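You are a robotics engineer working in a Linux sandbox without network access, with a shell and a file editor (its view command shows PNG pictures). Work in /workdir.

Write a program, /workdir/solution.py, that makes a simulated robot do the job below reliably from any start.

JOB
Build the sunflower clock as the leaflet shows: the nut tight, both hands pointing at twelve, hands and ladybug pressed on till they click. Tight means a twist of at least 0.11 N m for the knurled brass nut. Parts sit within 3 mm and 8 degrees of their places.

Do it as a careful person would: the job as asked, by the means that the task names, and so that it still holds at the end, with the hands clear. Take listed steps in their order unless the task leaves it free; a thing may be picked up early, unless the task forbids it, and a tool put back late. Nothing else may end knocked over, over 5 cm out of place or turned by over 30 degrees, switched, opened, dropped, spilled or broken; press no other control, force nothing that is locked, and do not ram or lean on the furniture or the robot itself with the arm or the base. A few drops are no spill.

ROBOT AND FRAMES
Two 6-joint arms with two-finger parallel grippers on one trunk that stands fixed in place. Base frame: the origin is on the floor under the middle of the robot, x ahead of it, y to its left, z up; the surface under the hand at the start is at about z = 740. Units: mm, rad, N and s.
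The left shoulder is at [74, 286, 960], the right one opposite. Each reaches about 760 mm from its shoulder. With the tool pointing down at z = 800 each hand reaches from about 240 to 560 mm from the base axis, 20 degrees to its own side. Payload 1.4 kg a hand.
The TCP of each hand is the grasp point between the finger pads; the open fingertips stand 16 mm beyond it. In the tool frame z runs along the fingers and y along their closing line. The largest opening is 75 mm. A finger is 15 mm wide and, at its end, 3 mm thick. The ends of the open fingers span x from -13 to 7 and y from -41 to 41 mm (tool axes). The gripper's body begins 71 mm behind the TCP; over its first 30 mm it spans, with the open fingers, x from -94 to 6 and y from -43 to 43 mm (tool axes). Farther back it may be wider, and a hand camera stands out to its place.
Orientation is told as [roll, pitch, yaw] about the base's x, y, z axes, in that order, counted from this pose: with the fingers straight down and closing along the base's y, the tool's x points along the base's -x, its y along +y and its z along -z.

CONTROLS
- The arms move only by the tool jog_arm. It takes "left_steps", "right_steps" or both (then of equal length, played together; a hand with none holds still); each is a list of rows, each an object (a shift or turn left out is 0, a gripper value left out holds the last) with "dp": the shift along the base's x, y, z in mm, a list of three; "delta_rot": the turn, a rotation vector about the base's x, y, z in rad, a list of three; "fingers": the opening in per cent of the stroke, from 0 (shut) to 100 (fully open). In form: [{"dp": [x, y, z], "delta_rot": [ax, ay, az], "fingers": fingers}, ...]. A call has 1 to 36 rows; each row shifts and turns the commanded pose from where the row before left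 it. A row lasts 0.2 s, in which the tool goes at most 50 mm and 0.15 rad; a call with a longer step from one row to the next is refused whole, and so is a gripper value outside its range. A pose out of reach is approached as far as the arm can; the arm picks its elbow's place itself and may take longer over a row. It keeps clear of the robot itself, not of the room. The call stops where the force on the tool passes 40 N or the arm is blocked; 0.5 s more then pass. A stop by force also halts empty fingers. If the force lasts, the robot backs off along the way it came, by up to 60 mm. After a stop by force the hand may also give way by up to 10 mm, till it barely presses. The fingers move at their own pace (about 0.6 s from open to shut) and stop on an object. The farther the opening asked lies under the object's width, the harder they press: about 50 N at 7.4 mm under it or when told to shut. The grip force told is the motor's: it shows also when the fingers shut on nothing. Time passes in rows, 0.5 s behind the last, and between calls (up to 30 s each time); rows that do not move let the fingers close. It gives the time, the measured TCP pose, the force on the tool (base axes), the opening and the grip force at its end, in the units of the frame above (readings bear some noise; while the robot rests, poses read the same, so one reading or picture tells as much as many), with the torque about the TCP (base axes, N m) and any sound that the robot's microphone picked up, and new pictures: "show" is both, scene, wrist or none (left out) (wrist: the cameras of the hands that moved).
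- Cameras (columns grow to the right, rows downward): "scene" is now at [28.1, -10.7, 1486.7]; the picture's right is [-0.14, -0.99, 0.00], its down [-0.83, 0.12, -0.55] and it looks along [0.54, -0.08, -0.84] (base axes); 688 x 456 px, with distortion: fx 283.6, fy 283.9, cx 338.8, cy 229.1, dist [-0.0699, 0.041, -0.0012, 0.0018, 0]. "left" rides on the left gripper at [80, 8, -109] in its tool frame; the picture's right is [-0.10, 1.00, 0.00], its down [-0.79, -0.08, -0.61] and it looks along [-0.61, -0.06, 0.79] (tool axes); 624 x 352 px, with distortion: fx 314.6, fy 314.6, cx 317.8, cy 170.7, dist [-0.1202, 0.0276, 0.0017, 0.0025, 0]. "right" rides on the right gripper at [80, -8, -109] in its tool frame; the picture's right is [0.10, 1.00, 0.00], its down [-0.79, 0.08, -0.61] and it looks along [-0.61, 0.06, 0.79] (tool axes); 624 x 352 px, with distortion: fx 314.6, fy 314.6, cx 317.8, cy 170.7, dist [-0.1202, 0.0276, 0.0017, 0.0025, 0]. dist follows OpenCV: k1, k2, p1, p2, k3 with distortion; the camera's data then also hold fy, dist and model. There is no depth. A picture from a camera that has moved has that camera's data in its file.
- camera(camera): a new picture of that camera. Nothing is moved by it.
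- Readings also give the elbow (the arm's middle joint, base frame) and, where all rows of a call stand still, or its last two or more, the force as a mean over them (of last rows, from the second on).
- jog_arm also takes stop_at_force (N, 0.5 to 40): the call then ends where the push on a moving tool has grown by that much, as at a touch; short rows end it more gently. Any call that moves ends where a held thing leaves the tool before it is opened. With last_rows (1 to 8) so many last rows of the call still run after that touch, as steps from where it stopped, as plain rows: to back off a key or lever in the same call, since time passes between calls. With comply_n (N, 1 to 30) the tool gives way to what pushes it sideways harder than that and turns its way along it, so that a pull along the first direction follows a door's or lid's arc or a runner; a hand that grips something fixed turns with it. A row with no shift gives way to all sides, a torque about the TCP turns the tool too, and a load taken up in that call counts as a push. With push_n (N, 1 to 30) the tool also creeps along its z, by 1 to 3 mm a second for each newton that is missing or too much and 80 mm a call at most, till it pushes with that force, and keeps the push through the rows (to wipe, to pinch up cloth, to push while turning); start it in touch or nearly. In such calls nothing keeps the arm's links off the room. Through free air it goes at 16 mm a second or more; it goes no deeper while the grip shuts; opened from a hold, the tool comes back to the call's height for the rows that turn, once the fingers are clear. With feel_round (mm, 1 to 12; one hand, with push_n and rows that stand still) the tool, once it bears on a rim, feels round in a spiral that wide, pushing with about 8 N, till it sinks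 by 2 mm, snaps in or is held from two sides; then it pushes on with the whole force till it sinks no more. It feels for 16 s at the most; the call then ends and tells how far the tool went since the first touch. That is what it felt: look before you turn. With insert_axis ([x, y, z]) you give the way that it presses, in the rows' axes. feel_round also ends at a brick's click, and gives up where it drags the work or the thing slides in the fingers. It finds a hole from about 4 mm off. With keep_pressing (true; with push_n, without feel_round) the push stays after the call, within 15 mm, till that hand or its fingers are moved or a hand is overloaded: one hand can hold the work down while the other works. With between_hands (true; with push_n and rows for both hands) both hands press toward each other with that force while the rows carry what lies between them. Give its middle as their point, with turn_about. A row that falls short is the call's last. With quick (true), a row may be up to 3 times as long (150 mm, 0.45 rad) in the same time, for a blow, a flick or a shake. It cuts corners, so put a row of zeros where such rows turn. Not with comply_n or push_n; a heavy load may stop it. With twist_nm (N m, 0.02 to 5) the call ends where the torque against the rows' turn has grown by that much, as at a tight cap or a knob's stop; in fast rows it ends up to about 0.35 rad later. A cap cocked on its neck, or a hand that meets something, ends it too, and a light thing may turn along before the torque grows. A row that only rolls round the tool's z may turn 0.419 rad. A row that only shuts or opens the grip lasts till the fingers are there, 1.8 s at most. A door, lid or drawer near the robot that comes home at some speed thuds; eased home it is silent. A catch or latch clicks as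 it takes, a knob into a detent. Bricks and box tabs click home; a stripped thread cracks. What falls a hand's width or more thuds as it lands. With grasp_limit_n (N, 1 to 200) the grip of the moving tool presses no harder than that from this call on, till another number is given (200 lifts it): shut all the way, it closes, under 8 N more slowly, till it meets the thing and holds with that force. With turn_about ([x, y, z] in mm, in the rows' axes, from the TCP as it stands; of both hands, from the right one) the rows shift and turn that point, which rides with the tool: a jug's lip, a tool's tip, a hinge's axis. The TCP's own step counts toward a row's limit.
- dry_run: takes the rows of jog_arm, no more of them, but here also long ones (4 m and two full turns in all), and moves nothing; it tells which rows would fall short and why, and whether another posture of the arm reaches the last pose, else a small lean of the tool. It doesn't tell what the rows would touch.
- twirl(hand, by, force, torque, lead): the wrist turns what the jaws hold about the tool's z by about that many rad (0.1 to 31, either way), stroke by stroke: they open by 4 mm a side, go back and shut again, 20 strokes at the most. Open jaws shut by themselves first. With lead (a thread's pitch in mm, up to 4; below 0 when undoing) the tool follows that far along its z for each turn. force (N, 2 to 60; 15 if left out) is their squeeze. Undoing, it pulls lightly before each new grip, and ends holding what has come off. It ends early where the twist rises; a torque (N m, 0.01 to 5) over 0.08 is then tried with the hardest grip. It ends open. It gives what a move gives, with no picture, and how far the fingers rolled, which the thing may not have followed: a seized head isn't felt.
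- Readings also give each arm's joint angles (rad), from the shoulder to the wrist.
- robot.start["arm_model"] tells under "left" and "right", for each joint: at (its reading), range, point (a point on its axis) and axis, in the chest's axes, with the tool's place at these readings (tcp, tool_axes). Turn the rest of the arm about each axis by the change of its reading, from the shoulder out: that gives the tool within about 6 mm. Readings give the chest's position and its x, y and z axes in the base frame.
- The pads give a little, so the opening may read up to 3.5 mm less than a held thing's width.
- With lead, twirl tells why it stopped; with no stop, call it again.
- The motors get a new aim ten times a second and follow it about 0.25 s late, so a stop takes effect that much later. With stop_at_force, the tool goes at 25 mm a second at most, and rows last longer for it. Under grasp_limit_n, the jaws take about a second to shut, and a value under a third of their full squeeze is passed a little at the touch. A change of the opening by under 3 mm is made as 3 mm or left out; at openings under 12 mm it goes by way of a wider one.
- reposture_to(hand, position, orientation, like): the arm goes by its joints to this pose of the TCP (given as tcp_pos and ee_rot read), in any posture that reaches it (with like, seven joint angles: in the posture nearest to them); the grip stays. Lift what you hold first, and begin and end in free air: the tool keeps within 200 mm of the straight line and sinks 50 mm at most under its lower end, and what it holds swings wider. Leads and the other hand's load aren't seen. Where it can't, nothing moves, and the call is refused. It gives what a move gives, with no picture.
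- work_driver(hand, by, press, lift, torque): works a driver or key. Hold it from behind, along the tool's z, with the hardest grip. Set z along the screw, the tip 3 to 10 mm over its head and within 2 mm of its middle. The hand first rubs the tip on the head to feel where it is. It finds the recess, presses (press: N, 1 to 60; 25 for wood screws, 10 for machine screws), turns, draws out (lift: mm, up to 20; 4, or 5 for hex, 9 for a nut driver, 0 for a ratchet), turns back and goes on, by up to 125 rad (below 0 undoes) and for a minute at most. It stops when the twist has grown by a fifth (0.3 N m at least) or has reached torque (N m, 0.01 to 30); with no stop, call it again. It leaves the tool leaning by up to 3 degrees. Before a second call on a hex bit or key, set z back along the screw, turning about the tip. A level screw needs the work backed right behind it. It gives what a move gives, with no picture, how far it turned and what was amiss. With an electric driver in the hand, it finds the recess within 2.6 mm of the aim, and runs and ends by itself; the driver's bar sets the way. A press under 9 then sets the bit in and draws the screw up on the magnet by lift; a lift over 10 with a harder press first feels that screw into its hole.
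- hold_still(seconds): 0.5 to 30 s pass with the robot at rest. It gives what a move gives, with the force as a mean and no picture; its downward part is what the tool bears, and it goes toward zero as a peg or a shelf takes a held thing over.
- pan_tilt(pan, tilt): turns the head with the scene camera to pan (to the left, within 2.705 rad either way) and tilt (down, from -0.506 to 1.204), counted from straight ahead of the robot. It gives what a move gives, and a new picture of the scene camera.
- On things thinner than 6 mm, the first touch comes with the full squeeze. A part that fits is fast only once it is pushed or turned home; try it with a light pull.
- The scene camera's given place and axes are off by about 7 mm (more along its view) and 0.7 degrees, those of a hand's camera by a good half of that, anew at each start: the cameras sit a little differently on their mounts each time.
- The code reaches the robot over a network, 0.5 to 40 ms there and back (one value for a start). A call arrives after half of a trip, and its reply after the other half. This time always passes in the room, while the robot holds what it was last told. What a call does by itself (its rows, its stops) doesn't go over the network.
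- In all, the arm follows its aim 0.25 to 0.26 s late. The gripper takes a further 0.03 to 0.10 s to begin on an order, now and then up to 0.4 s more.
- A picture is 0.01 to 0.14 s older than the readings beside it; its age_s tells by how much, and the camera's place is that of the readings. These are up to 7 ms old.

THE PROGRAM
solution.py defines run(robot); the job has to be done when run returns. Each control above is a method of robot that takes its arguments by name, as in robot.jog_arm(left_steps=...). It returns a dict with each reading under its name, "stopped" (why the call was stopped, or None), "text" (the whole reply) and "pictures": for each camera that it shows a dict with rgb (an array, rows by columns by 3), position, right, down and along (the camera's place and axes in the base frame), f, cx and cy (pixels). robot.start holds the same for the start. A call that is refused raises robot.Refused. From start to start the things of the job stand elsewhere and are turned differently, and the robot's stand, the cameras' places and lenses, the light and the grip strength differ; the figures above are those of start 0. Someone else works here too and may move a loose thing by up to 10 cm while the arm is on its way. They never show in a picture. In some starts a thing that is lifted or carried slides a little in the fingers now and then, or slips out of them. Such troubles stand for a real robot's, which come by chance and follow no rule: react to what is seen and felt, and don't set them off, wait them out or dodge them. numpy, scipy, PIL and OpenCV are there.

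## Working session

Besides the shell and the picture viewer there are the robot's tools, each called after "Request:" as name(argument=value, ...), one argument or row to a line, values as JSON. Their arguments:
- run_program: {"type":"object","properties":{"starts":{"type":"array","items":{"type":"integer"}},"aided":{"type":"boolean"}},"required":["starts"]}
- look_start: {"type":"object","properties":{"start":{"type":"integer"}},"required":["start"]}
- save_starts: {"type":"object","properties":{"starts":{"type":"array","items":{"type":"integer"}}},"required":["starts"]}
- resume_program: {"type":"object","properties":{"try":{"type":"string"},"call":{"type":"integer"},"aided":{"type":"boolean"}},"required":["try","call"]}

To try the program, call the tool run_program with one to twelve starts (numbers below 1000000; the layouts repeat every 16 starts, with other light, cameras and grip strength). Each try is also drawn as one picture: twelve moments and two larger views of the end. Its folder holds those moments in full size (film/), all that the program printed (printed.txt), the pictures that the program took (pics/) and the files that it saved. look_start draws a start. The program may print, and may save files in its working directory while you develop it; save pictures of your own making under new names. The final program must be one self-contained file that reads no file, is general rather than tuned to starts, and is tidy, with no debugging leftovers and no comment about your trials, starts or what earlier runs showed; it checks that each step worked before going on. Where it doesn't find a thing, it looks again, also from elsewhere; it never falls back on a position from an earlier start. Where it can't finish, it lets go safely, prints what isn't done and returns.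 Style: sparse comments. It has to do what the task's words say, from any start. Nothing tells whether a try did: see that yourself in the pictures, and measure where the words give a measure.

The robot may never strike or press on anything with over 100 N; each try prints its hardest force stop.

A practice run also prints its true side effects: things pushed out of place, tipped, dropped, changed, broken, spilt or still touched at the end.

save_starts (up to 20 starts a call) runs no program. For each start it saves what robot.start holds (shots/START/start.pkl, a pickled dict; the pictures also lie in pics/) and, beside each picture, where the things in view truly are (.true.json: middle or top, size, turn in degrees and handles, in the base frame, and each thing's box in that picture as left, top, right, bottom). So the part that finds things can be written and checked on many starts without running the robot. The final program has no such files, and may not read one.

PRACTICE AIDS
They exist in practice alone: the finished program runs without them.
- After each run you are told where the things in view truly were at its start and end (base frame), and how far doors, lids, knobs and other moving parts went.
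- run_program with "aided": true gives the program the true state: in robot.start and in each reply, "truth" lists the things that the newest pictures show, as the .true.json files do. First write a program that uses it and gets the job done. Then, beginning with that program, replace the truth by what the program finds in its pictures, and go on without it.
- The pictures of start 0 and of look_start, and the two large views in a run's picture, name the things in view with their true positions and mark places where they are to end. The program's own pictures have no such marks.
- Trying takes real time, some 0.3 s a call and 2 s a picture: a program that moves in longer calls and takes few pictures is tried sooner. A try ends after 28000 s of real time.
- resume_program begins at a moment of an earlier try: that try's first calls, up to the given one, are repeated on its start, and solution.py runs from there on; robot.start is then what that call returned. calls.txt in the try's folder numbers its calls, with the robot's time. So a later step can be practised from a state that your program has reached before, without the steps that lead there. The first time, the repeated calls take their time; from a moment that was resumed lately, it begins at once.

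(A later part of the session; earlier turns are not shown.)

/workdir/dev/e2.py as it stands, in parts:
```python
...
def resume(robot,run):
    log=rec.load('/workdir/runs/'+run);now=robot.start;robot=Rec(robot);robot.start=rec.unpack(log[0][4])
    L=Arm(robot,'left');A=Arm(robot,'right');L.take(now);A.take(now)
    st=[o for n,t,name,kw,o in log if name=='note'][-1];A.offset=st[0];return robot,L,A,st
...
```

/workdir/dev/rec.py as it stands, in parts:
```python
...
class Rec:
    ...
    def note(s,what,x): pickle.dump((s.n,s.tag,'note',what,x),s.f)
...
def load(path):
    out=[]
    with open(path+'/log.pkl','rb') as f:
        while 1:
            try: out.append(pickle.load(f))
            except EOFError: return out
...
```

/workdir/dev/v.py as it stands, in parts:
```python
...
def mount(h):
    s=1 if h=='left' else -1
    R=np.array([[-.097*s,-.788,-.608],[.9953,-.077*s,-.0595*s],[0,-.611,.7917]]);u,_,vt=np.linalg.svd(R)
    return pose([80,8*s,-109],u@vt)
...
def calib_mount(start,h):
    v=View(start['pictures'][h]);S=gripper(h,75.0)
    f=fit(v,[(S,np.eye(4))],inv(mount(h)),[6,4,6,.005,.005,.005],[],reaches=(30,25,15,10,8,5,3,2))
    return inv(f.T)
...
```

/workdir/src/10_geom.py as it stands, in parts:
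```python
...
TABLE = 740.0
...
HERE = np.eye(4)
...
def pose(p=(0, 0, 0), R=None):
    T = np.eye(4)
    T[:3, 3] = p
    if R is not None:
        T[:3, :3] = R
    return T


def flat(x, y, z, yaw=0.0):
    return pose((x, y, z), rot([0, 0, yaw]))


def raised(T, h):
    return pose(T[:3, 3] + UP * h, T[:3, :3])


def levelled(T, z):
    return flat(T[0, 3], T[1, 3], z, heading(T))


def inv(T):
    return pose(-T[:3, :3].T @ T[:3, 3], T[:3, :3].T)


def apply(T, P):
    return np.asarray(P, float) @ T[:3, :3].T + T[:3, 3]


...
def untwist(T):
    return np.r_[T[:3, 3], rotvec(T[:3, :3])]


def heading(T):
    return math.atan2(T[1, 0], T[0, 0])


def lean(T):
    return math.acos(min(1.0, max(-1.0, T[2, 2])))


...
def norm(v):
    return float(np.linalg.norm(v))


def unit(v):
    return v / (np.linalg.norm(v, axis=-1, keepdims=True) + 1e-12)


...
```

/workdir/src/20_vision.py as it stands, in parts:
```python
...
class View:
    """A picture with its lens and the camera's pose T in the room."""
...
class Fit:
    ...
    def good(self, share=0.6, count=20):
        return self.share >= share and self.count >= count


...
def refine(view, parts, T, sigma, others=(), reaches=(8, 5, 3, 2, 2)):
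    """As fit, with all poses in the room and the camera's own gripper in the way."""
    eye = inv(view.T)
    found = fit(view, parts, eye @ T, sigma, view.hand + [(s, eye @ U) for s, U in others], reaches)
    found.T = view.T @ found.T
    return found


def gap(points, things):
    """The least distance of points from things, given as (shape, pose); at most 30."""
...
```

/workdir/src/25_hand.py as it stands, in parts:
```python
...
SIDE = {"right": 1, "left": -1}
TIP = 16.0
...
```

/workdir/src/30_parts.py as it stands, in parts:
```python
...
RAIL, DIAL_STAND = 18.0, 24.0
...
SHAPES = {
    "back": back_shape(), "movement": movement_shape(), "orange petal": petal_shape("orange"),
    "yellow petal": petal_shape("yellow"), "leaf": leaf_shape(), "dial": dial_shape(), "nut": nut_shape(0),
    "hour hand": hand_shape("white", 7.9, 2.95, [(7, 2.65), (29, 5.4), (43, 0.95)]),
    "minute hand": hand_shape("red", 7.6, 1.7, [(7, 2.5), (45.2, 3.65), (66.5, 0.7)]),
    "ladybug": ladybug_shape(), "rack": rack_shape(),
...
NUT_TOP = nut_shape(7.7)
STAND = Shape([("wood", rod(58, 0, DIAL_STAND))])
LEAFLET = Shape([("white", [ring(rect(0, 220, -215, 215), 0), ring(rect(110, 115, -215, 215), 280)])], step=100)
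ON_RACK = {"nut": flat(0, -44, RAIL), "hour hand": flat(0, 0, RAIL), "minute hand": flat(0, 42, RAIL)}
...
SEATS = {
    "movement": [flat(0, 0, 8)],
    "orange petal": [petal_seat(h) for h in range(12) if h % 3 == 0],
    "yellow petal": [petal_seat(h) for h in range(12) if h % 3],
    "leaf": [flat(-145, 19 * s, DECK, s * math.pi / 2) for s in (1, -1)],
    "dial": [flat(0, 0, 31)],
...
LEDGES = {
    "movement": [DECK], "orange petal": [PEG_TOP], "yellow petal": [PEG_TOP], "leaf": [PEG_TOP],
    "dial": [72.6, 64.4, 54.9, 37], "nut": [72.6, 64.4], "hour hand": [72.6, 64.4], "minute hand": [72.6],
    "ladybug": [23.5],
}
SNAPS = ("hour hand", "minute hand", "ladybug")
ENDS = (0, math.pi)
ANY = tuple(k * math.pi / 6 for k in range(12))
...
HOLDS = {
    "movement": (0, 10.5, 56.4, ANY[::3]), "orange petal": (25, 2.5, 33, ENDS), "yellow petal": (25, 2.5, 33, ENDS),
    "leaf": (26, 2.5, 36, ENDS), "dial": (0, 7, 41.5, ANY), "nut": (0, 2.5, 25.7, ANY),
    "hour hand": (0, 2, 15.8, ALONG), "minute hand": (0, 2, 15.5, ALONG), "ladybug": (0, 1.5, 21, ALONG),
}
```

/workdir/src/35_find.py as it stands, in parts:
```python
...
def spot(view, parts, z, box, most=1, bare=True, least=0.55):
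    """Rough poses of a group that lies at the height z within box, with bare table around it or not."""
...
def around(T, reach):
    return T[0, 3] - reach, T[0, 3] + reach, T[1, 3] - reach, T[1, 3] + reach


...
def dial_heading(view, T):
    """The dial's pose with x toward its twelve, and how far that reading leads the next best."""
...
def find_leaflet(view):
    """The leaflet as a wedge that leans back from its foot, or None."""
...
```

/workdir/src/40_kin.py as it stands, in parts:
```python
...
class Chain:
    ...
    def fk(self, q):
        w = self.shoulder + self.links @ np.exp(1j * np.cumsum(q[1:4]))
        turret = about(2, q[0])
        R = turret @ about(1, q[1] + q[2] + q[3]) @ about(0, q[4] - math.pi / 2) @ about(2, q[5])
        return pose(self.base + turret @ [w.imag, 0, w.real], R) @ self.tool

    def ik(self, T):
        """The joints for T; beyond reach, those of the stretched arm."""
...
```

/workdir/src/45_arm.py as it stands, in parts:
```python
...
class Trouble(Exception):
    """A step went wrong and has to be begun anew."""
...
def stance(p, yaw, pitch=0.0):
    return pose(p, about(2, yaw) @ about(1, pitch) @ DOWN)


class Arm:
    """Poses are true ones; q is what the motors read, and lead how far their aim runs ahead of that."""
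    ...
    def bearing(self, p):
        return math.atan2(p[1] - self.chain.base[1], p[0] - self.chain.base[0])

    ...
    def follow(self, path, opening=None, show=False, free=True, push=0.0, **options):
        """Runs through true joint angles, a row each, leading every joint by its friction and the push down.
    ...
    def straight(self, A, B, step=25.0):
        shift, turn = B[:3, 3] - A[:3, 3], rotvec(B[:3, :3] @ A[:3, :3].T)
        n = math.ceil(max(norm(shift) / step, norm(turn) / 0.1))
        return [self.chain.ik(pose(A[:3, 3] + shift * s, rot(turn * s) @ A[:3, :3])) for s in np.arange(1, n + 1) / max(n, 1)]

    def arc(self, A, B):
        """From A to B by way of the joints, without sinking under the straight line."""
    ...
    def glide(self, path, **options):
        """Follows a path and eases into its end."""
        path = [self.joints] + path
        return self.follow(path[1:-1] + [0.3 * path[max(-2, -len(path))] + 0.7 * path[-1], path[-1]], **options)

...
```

```bash
cd /workdir && cat > src/50_bench.py <<'E'


# ---------------------------------------------------------------- what lies where

BENCH = (190, 800, -740, 700)
TURNS = {"movement": ANY[::3], "orange petal": ENDS, "yellow petal": ENDS, "leaf": ENDS, "rack": ENDS}


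class Thing:
    def __init__(self, kind, T, racked=False):
        self.kind, self.T, self.racked = kind, T, racked

    @property
    def shape(self):
        return SHAPES[self.kind]

    @property
    def middle(self):
        return apply(self.T, self.shape.middle)


def stand_off(T, distance=75.0):
    return T @ pose((-0.15 * distance, 0, -distance))


class Bench:
    """The table as far as it is known, and the moves that serve to know it."""

    def __init__(self, robot):
        self.robot = robot
        self.arms = [Arm(robot, "right"), Arm(robot, "left")]
        self.clock = self.rack = self.held = self.H = None
        self.built = [(SHAPES["back"], HERE)]
        self.open = {kind: list(seats) for kind, seats in SEATS.items()}
        self.loose, self.fixtures, self.ground = [], {}, None
        self.skew = np.zeros(3)

    def obstacles(self, without=None):
        things = [(s, self.clock @ T) for s, T in self.built] if self.clock is not None else []
        things += [(SHAPES["rack"], self.rack)] if self.rack is not None else []
        return things + list(self.fixtures.items()) + [(t.shape, t.T) for t in self.loose if t is not without]

    def travel(self, arm, T, opening=None, show=False):
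        """To the pose T, as low as clears everything."""
        for other in self.arms:
            if other is not arm:
                self.park(other)
        self.cross(arm, T, opening, show)

    def cross(self, arm, T, opening=None, show=False):
        points = arm.points(max(arm.width, opening or 0))
        if self.held:
            points = np.vstack([points, apply(self.H, self.held.shape.points[::3])])
        A, things = arm.T, self.obstacles(self.held)

        def clear(q):
            U = arm.chain.fk(q)
            P = apply(U, points)
            return P[:, 2].min() > TABLE + 12 and arm.slack(U, arm.width) > -1 and gap(P, things) > 11

        for z in np.r_[np.arange(min(A[2, 3], T[2, 3]), 900, 10), 900]:
            a, b = raised(A, max(0, z - A[2, 3])), raised(T, max(0, z - T[2, 3]))
            over = [arm.chain.ik(a)] + arm.arc(a, b)
            if all(clear(p + (q - p) * s) for p, q in zip(over, over[1:]) for s in (0, 0.33, 0.67)):
                break
        rise = arm.straight(A, a, 30)
        if rise and opening is not None:
            arm.follow(rise)
            rise = []
        arm.glide(rise + over[1:] + arm.straight(b, T, 30), opening=opening, show=show)

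    def park(self, arm):
        if not arm.parked:
            turn = -1.25 * SIDE[arm.side]
            self.cross(arm, stance(arm.chain.base + [240 * math.cos(turn), 240 * math.sin(turn), 950], turn))
            arm.parked = True

    def on_rack(self):
        return [(SHAPES["rack"], HERE)] + [(t.shape, ON_RACK[t.kind]) for t in self.loose if t.racked]

    def set_rack(self, T):
        self.rack = T
        for thing in self.loose:
            if thing.racked:
                thing.T = T @ ON_RACK[thing.kind]

    def is_built(self, kind, T):
        middle = apply(inv(self.clock) @ T, SHAPES[kind].middle)
        return any(s is SHAPES[kind] and norm((apply(U, s.middle) - middle)[:2]) < 25 for s, U in self.built)

    def survey(self):
        """Finds the clock and the loose parts from above, with the arms out of the way."""
        for arm in self.arms:
            self.park(arm)
        if self.ground is None:
            self.loose = [Thing(kind, HERE, True) for kind in ON_RACK]
        wanted = {kind: len(seats) for kind, seats in self.open.items() if kind not in ON_RACK}
        found, clock, rack = [], None, None
        for pan in (0.0, -0.45, 0.45):
            view = View(self.robot.pan_tilt(pan=pan, tilt=1.05)["pictures"]["scene"])
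            view.T[:3, 3] += self.skew
            for T in spot(view, self.built, TABLE, BENCH, least=0.5):
                if self.clock is not None and norm((self.clock - T)[:2, 3]) < 15:
                    view.T[:2, 3] += (self.clock - T)[:2, 3]
                    T = self.clock
                self.clock = clock = T if clock is None else clock
            if clock is None:
                continue
            if rack is None:
                rack = next(iter(spot(view, self.on_rack(), TABLE, BENCH, least=0.6)), None)
            if LEAFLET not in self.fixtures and (foot := find_leaflet(view)) is not None:
                self.fixtures[LEAFLET] = foot
            for kind, n in wanted.items():
                z = next((t.T[2, 3] for t in self.loose if t.kind == kind), TABLE + DIAL_STAND * (kind == "dial"))
                for T in spot(view, [(SHAPES[kind], HERE)], z, BENCH, n + 2, least=0.6) if n else ():
                    thing = Thing(kind, T)
                    if wanted[kind] and not self.is_built(kind, T) and all(norm(t.middle - thing.middle) > 22 for t in found):
                        found.append(thing)
                        wanted[kind] -= 1
            if not any(wanted.values()) and (rack is not None or self.rack is not None):
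                break
        if clock is None:
            raise Trouble("the clock's back is not to be seen")
        if rack is None and self.rack is None:
            raise Trouble("the rack is not to be seen")
        self.loose = found + [t for t in self.loose if t.kind in ON_RACK]
        self.set_rack(self.rack if rack is None else rack)
        if self.ground is None:
            self.ground = np.vstack([apply(T, s.corners)[:, :2] for s, T in self.obstacles() if s is not LEAFLET])
            self.fixtures.update({STAND: levelled(t.T, TABLE) for t in found if t.kind == "dial"})
        log("survey", wanted, [(t.kind[:3], t.T[:2, 3].round()) for t in found if t.kind in ("ladybug", "dial")])  #D

    def eyeing(self, arm, target, yaw, pitch, distance):
        """The tool's pose that has target in the clear part of its picture."""
        T = stance((0, 0, 0), arm.bearing(target) + yaw, pitch)
        T[:3, 3] = target - T[:3, :3] @ (np.array([-0.49, 0, 0.87]) * distance + arm.mount[:3, 3])
        return T

    def calibrate(self, arm):
        """Learns how far each joint is off its reading, from several views of the clock."""
        first = not any(a.calibrated for a in self.arms)
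        start, seen = self.clock, []
        sigma = np.r_[[0.03] * 6, (10, 10, 0.1) if first else (2, 2, 0.01)]

        def misfit(x):
            clock = inv(levelled(start, TABLE) @ flat(x[6], x[7], 0, x[8]))
            each = [untwist(clock @ arm.chain.fk(q + x[:6]) @ T) / [1.5, 1.5, 0.8, 0.004, 0.004, 0.004] for q, T in seen]
            return np.r_[np.concatenate(each), x / sigma]

        for yaw, pitch in ((-0.9, -0.2), (0, -0.55), (0, 0.1), (0.9, -0.2)):
            poses = (self.eyeing(arm, levelled(self.clock, TABLE)[:3, 3], yaw * -SIDE[arm.side] * k, pitch - more, d)
                     for k, more, d in ((1, 0, 255), (0.8, 0.2, 280), (0.7, 0.4, 310), (0.6, 0.55, 350), (0.5, 0.7, 380)))
            T = next((T for T in poses if arm.slack(T, 75) > 0.02 and T[2, 3] > 835), None)
            if T is None:
                continue
            self.travel(arm, T, show=True)
            view = arm.view()
            found = self.clock_in(view, [20, 20, 20, 0.1, 0.1, 0.1], (30, 20, 14, 10, 8, 5, 3, 2, 2))
            if found is not None:
                seen.append((arm.joints - arm.offset, arm.mount @ inv(view.T) @ found))
                x = least_squares(misfit, np.zeros(9), x_scale=sigma).x
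                log(" cal", untwist(inv(self.clock) @ found) * DEG, x * 1e3)  #D
                arm.offset, self.clock = x[:6], levelled(start, TABLE) @ flat(x[6], x[7], 0, x[8])
        if len(seen) < 2:
            raise Trouble("the %s hand's camera doesn't find the clock" % arm.side)
        arm.calibrated = True
        shift = (self.clock - start)[:3, 3] * [1, 1, 0]
        if first and norm(shift) < 30:
            self.skew = shift
            for T in [t.T for t in self.loose] + list(self.fixtures.values()) + [self.rack]:
                T[:3, 3] += shift

    def clock_in(self, view, sigma, reaches, others=()):
        found = refine(view, self.built, self.clock, sigma, others, reaches)
        if not found.good(0.5, 40):
            for T in spot(view, self.built, TABLE, around(self.clock, 130), least=0.4):
                again = refine(view, self.built, T, np.maximum(sigma, [8, 8, 3, 0, 0, 0.1]), others, (20, 14, 8, 5, 3, 2, 2))
                found = max(found, again, key=lambda f: f.share)
        log("   clock %.2f %d" % (found.share, found.count), untwist(inv(self.clock) @ found.T) * DEG)  #D
        return found.T if found.good(0.36, 30) else None

    def pin_down(self, view, thing, T, turns=(0,), reaches=(10, 7, 5, 3, 2, 2)):
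        """The best fit of a thing near the pose T."""
        mid, others = pose(thing.shape.middle), [(s, U) for s, U in self.obstacles(thing) if norm((U - T)[:2, 3]) < 220]
        sigma = [6, 6, 0.5 if thing.shape.radius < 20 or thing.racked else 2, 0.01, 0.01, 0.2]
        if lean(T) > 0.06:
            sigma = [4, 4, 3, 0.1, 0.1, 0.15]
        fits = [refine(view, [(thing.shape, HERE)], T @ mid @ flat(0, 0, 0, a) @ inv(mid), sigma, others, reaches) for a in turns]
        found = max(fits, key=lambda f: f.share)
        if thing.kind == "dial":
            found.T, lead = dial_heading(view, found.T)
            found.share *= lead > 0.04
            log("   dial lead %.2f" % lead)  #D
        log("   %s %s %d" % (thing.kind, " ".join("%.2f" % f.share for f in fits), found.count), untwist(inv(T) @ found.T) * DEG)  #D
        return found

    def rescan(self, view, target):
        """Brings the things near the target up to date; tells whether the target was among them."""
        box, seen = around(pose(target.middle), 115), False
        if target.racked:
            for T in spot(view, self.on_rack(), TABLE, around(self.rack, 130), least=0.4):
                mid = pose(SHAPES["rack"].middle)
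                fits = [refine(view, self.on_rack(), T @ mid @ flat(0, 0, 0, a) @ inv(mid), [6, 6, 2, 0.01, 0.01, 0.2],
                               reaches=(14, 10, 7, 5, 3, 2, 2)) for a in ENDS]
                found = max(fits, key=lambda f: f.share)
                log("   rack", [round(f.share, 2) for f in fits], untwist(inv(self.rack) @ found.T) * DEG)  #D
                if found.good(0.4, 60):
                    self.set_rack(found.T)
        for kind in SEATS:
            mine = [t for t in self.loose if t.kind == kind and not t.racked and norm(t.middle - target.middle) < 200]
            if not mine or (kind == "dial" and mine[0] is not target):
                continue
            z = TABLE + DIAL_STAND * (kind == "dial" and mine[0].T[2, 3] > TABLE + 12)
            poses = [T for T in spot(view, [(SHAPES[kind], HERE)], z, box, len(mine) + 1) if not self.is_built(kind, T)]
            cost = np.array([[norm(apply(T, t.shape.middle) - t.middle) for T in poses] for t in mine])
            for i, j in zip(*linear_sum_assignment(np.sqrt(cost))):
                thing = mine[i]
                if cost[i, j] < (150 if thing is target else 25):
                    found = self.pin_down(view, thing, poses[j], TURNS.get(kind, (0,)) if thing is target else (0,))
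                    if found.good(0.45, 12):
                        thing.T, seen = found.T, seen or thing is target
        if not seen:
            found = self.pin_down(view, target, target.T, TURNS.get(target.kind, (0,)))
            seen = found.good(0.55, 15)
            target.T = found.T if seen else target.T
        return seen
E
cat > src/60_plan.py <<'E'


# ---------------------------------------------------------------- choosing a way

PITCHES = (0.0, -0.2, -0.35, -0.5, -0.63, -0.75, 0.25)


@functools.lru_cache(maxsize=None)
def hold(kind, pitch, yaw):
    """The tool's pose in the frame of the part that it takes."""
    x, z = HOLDS[kind][:2]
    R = stance((0, 0, 0), yaw, pitch)[:3, :3]
    anchor = 4 if pitch < 0 else -2 if pitch > 0 else 0
    return pose(np.array([x, 0, z + 3 * abs(math.sin(pitch))]) - R @ [anchor, 0, TIP], R)


class Planner(Bench):
    def rate(self, kind, T, way, things, lift=50):
        """How well a way (arm, pitch, yaw) serves for the part at the pose T; None if it doesn't."""
        arm, pitch, yaw = way
        U, opening = T @ hold(kind, pitch, yaw), HOLDS[kind][2] + 8
        slack = arm.slack(U, opening + 8)
        if slack > 0.012:
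            slack = min(slack, arm.slack(raised(U, lift)), arm.slack(stand_off(U), opening + 8))
        if slack <= 0.012:
            return None
        points = arm.points(opening)
        if apply(U, points[-18:])[:, 2].min() < TABLE + 8:
            return None
        room = min(gap(apply(V, points), things) for V in (U, stand_off(U, 20)))
        if room < 0.5:
            return None
        return 5 * min(slack, 0.1) + 0.04 * min(room, 6) - 0.7 * abs(pitch) - 0.1 * abs(math.sin(yaw)) * (kind in SNAPS)

    def ways(self, kind):
        return list(itertools.product(self.arms, PITCHES, HOLDS[kind][3]))

    def takes(self, thing, T, ways=None):
        things = [(s, U) for s, U in self.obstacles(thing) if norm((U - T)[:2, 3]) < s.radius + 200]
        rated = ((way, self.rate(thing.kind, T, way, things)) for way in ways or self.ways(thing.kind))
        return {way: score for way, score in rated if score is not None}

    def puts(self, kind, seat):
        if kind == "nut":
            spans = {(arm, pitch): np.ptp(self.stroke(arm, pitch)) for arm in self.arms for pitch in PITCHES}
            return {way: 0.2 * spans[way[:2]] - abs(way[1]) for way in self.ways(kind) if spans[way[:2]] > 0.5}
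        things, lift = self.obstacles(), LEDGES[kind][0] - seat[2, 3] + 25
        rated = ((way, self.rate(kind, self.clock @ seat, way, things, lift)) for way in self.ways(kind))
        return {way: score for way, score in rated if score is not None}

    def stroke(self, arm, pitch):
        """The widest span of headings through which the arm can turn the nut."""
        seat, G = levelled(self.clock, TABLE) @ SEATS["nut"][0], hold("nut", pitch, 0)
        yaws = arm.bearing(seat[:3, 3]) + np.arange(-2.2, 2.21, 0.1)
        free = [min(arm.slack(flat(*seat[:3, 3], a) @ raised(G, h)) for h in (0, 35)) > 0.035 for a in yaws]
        spans = [[a for a, _ in group] for ok, group in itertools.groupby(zip(yaws, free), lambda pair: pair[1]) if ok]
        widest = max(spans, key=len, default=[0])
        return widest[0], widest[-1]

    def places(self, thing):
        """Points of the table that have room for the thing's middle, the nearest to the clock first."""
        x, y = np.meshgrid(np.arange(250, 620, 20.0), np.arange(-560, 500, 20.0))
        P, size = np.c_[x.ravel(), y.ravel()], thing.shape.bound
        walls = ConvexHull(self.ground).equations
        P = P[(P @ walls[:, :2].T + walls[:, 2]).max(1) < -size]
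        taken = self.obstacles(thing) + [(SHAPES[k], self.clock @ s) for k in self.open for s in self.open[k]]
        room = np.full(len(P), 99.0)
        for shape, T in taken:
            for block in shape.blocks:
                walls = ConvexHull(apply(T, block)[:, :2]).equations
                room = np.minimum(room, (P @ walls[:, :2].T + walls[:, 2]).max(1))
        order = np.argsort(np.hypot(*(P - [380, self.clock[1, 3]]).T) - 4 * np.minimum(room, size + 30))
        return [P[k] for k in order if room[k] > size + 8]

    def relay(self, thing, takes, puts):
        """A way and a pose on the table to bring the thing to, from where one of the puts can take it."""
        best, first = None, None
        for n, place in enumerate(self.places(thing)):
            if first is not None and n > first + 6:
                break
            for yaw in ANY:
                T = flat(*place, TABLE, yaw) @ pose(-thing.shape.middle * [1, 1, 0])
                there = self.takes(thing, T, sorted(takes, key=takes.get)[-6:])
                onward = self.takes(thing, T, sorted(puts, key=puts.get)[-6:]) if there else None
                if onward:
                    way = max(there, key=lambda w: there[w] + takes[w])
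                    score = there[way] + takes[way] + max(onward[w] + puts[w] for w in onward) - 0.01 * n
                    first = n if first is None else first
                    if best is None or score > best[0]:
                        best = score, way, T
        return best and best[1:]

    def plan(self, kind):
        """The next move for this kind: the thing, the way to take it, and a seat or a pose on the table."""
        things, seats = [t for t in self.loose if t.kind == kind], self.open[kind]
        if not things:
            raise Trouble("no %s is to be seen" % kind)
        takes, puts = [self.takes(t, t.T) for t in things], [self.puts(kind, s) for s in seats]
        direct = [[max(((a[w] + b[w], w) for w in a if w in b), key=lambda pair: pair[0], default=(-9, None))
                   for b in puts] for a in takes]
        worth = np.array([[max(score, -1.5) if a else -3 for score, _ in row] for row, a in zip(direct, takes)])
        worth[:, [not b for b in puts]] -= 10

        def urge(pair):
            i, j = pair
            way = direct[i][j][1] or max(takes[i], key=takes[i].get, default=None)
            return worth[i, j] + (way is not None and (way[0].side == "left") * 4 + 2 * (not way[0].parked))

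        i, j = max(zip(*linear_sum_assignment(-worth)), key=urge)
        if not puts[j]:
            raise Trouble("no arm reaches the seat of a %s" % kind)
        if direct[i][j][1]:
            return things[i], direct[i][j][1], seats[j], None
        way, T = takes[i] and self.relay(things[i], takes[i], puts[j]) or (None, None)
        return things[i], way, None, T
E
cat > dev/h.py <<'E'


import sys,time,pickle,os;sys.path.insert(0,'/workdir/dev');import rec
np.set_printoptions(precision=1,suppress=True,linewidth=200)
DEG=np.array([1,1,1,57.3,57.3,57.3]);REC=None
def log(*a):
    if REC is not None: print('[%d]'%REC.n,*a,file=REC.txt,flush=True)
    elif os.environ.get('V'): print(*a)
def truth(reply):
    out=[]
    for t in reply.get('truth',[]):
        n=t['name'];c=t['centre'];y=math.radians(t['yaw'])
        k=[k for k in ('back','movement','orange petal','yellow petal','leaf','dial') if k in n][0]
        if k=='back': T=flat(c[0],c[1],740,y+math.pi/2)@flat(48.5,0,0)
        elif k in('movement','dial'): T=flat(c[0],c[1],740+24*(k=='dial'),y+math.pi/2)
        else: T=flat(c[0],c[1],740,y)@flat(-24 if k=='leaf' else -21.5,0,0)
        out.append((k,T))
    return out
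NAMED={**SHAPES,'nuttop':NUT_TOP,'stand':STAND,'leaflet':LEAFLET}
class Pk(pickle.Pickler):
    def persistent_id(s,o):
        if isinstance(o,Shape): return ('shape',[k for k,v in NAMED.items() if v is o][0])
        if isinstance(o,rec.Rec): return ('robot',)
        if isinstance(o,type) and o.__name__ in('Job','Planner','Arm','Chain','Thing'): return ('class',o.__name__)
        if isinstance(o,dict) and 'pictures' in o: return ('reply',)
class Un(pickle.Unpickler):
    def persistent_load(s,p): return NAMED[p[1]] if p[0]=='shape' else REC if p[0]=='robot' else globals()[p[1]] if p[0]=='class' else None
def snapshot(job):
    if REC is None: return
    import io;b=io.BytesIO();Pk(b).dump(job);REC.note('job',b.getvalue())
def restore(folder,n):
    import io;return Un(io.BytesIO([o for k,t,name,kw,o in rec.load(folder) if name=='note' and k==n][-1])).load()
if 'run' in globals():
  _run=run
  def run(robot):
    global REC
    REC=rec.Rec(robot);REC.txt=open('log.txt','w');t0=time.time()
    try:
        if os.path.exists('/workdir/dev/resume.txt') and robot.start['t']>0:
            folder,n=open('/workdir/dev/resume.txt').read().split();job=restore(folder,int(n));REC.n=int(n)
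            for a in job.arms: a.reply=robot.start
            job.work()
        else: _run(REC)
    finally: print('real %.0f s, %d calls'%(time.time()-t0,REC.n))
E
cat > dev/off.py <<'E'
import glob,pickle,json,sys,os
for f in sorted(glob.glob('/workdir/src/[0-9]*.py'))+['/workdir/dev/h.py']: exec(compile(open(f).read(),f,'exec'))
exec('def draw'+open('/workdir/dev/v.py').read().split('def draw')[1].split('def bundle')[0])
E
cat > dev/t18.py <<'E'
exec(open('/workdir/dev/off.py').read())
for k in map(int,sys.argv[1:]):
    st=pickle.load(open('shots/%d/start.pkl'%k,'rb'))
    class R: start=st
    J=Planner(R);th=truth({'truth':(lambda j:j if isinstance(j,list) else j['things'])(json.load(open('shots/%d/pics/000_scene.true.json'%k)))})
    J.clock=[T for n,T in th if n=='back'][0];J.loose=[Thing(n,T) for n,T in th if n!='back'];v=View(st['pictures']['scene'])
    J.loose+=[Thing('ladybug',T) for T in spot(v,[(SHAPES['ladybug'],HERE)],TABLE,BENCH,least=.7)]
    for T in spot(v,[(SHAPES['rack'],HERE)]+[(SHAPES[n],U) for n,U in ON_RACK.items()],TABLE,BENCH): J.loose+=[Thing(n,HERE,True) for n in ON_RACK];J.set_rack(T)
    J.ground=np.vstack([apply(T,s.corners)[:,:2] for s,T in J.obstacles()]);line='%d r=%.0f h=%.0f:'%(k,norm((J.clock[:3,3]-J.arms[0].chain.base)[:2]),heading(J.clock)*57.3);t0=time.time()
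    rad=lambda t:min(norm((t.middle-a.chain.base)[:2]) for a in J.arms)
    for kind in SEATS:
        line+=' |'
        for s in J.open[kind]:
            if not J.puts(kind,s): line+=' NOSEAT(%s %.0f)'%(kind[:3],heading(s)*57.3)
        for it in range(40):
            if not J.open[kind]: break
            try: t,way,seat,T=J.plan(kind)
            except Trouble as e: line+=' -';break
            if way is None: line+=' DRAG%.0f'%rad(t);b=min((a.chain.base for a in J.arms),key=lambda b:norm((t.middle-b)[:2]));t.T[:2,3]-=unit((t.middle-b)[:2])*100;continue
            for a in J.arms: a.parked=a is not way[0]
            line+=' '+(way[0].side[0].upper() if seat is not None else way[0].side[0])+('%.0f'%(-10*way[1]) if way[1] else '')
            if seat is None: t.T=T;t.racked=False
            else: J.loose.remove(t);J.built.append((t.shape,seat));J.open[kind]=[s for s in J.open[kind] if s is not seat]
    print(line,'%.0fs'%(time.time()-t0))
E
head -c 300 shots/0/pics/000_scene.true.json; echo; (python dev/t18.py 0 1 2 3 4 5 6 7 & python dev/t18.py 8 9 10 11 12 13 14 15 > /tmp/b.txt; wait; cat /tmp/b.txt)
```

```text
{"time_s": 0.0, "things": [{"name": "green clock back", "centre": [411.0, -200.0, 758.0], "size": [172.0, 270.0, 37.0], "yaw": -90.0, "tilt": 0, "foot_top_z": [740.0, 777.0], "box": [351, 214, 408, 297]}, {"name": "black clock movement", "centre": [497.0, -407.0, 772.0], "size": [56.0, 56.0, 64.0], 
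0 r=412 h=0: | R | L5 R R R8 | L4 l2 R R2 R2 R2 R4 R4 DRAG621 l R2 | R - | R5 | R | R | R | - 3s
1 r=383 h=0: | R2 | L8 R R2 R2 | L4 L4 l R R R2 R R-2 R6 | R - | R-2 | - | - | - | r2 R 2s
2 r=447 h=0: | R | L2 L2 L8 DRAG476 r2 R4 | L2 L8 l l L2 R R R R4 DRAG618 DRAG518 DRAG418 DRAG318 R4 | R - | R5 | R | R | R | - 3s
3 r=404 h=1: | R | R R R4 l4 R2 | L4 L8 l l R R2 R2 R2 R5 DRAG615 R5 | R - | R-2 | - | - | - | r R 2s
4 r=445 h=2: | R | L L R4 R4 | L L L L L-2 L-2 L5 - | R R | R | R | R | R | R4 2s
5 r=478 h=1: | R | L L R R5 | L L L L-2 L2 L6 L6 L6 | R - | R | R2 | R | R | r6 L 2s
6 r=480 h=-9: | r4 R2 | L L2 l8 R R5 | L2 L2 L-2 L8 R4 R6 DRAG617 l R DRAG644 DRAG544 DRAG444 r2 R5 | R - | R5 | DRAG788 DRAG688 R5 | DRAG778 DRAG678 r5 R | DRAG771 DRAG671 r5 R | - 3s
7 r=464 h=-17: | R | R2 l l5 R R4 R8 | L4 L4 L8 l l8 R R DRAG528 l R2 DRAG621 DRAG521 DRAG421 R4 DRAG679 l5 R4 | R - | R4 | R | R | R | - 3s
8 r=523 h=0: | R | L6 l l L-2 R2 DRAG693 DRAG593 DRAG493 R6 | L2 L4 l5 l l R5 R6 R6 R6 R6 DRAG632 r4 R6 | R - | R6 | R4 | R4 | R4 | r5 R 3s
9 r=512 h=163: | R2 | L4 l l5 R R5 R6 | L2 L-2 L4 DRAG557 l R DRAG688 DRAG588 l R5 DRAG591 l R6 DRAG654 l5 R6 - | NOSEAT(lea 90) NOSEAT(lea -90) - | r8 R4 | R2 | R | R-2 | R8 4s
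10 r=492 h=0: | r8 R | R DRAG534 DRAG434 DRAG334 L5 DRAG657 DRAG557 DRAG457 R DRAG539 DRAG439 l R5 | L2 L2 l l l6 R R2 R5 R6 R5 DRAG637 DRAG537 R6 | R - | R6 | R2 | R2 | R2 | r5 R 2s
11 r=538 h=0: | R-2 | L5 L8 R-2 R6 | NOSEAT(yel -60) L4 L4 l8 l R R4 R6 R6 DRAG688 DRAG588 R6 - | R - | R5 | R4 | R4 | R4 | r8 R 2s
12 r=536 h=85: | R4 | L2 L8 L8 R | L L2 L L8 L8 R6 R6 DRAG557 l R | R - | R4 | R4 | R5 | R5 | - 2s
13 r=458 h=-1: | R | L5 L5 l l4 R R4 | L4 L5 l2 l8 R R2 R4 R6 DRAG587 l R4 DRAG631 DRAG531 DRAG431 DRAG331 R4 | R - | R4 | R | R | R2 | R 3s
14 r=474 h=0: | R | R R R5 l8 R5 | L4 L4 l l5 R R R4 R4 R5 DRAG631 DRAG531 DRAG431 R5 | R - | R5 | - | - | - | - 2s
15 r=516 h=1: | R5 | L8 L8 R DRAG681 l5 R6 | L5 L5 l l R R5 R5 R6 R6 DRAG599 R6 | R - | DRAG706 R6 | R2 | R4 | R4 | r R 3s
```

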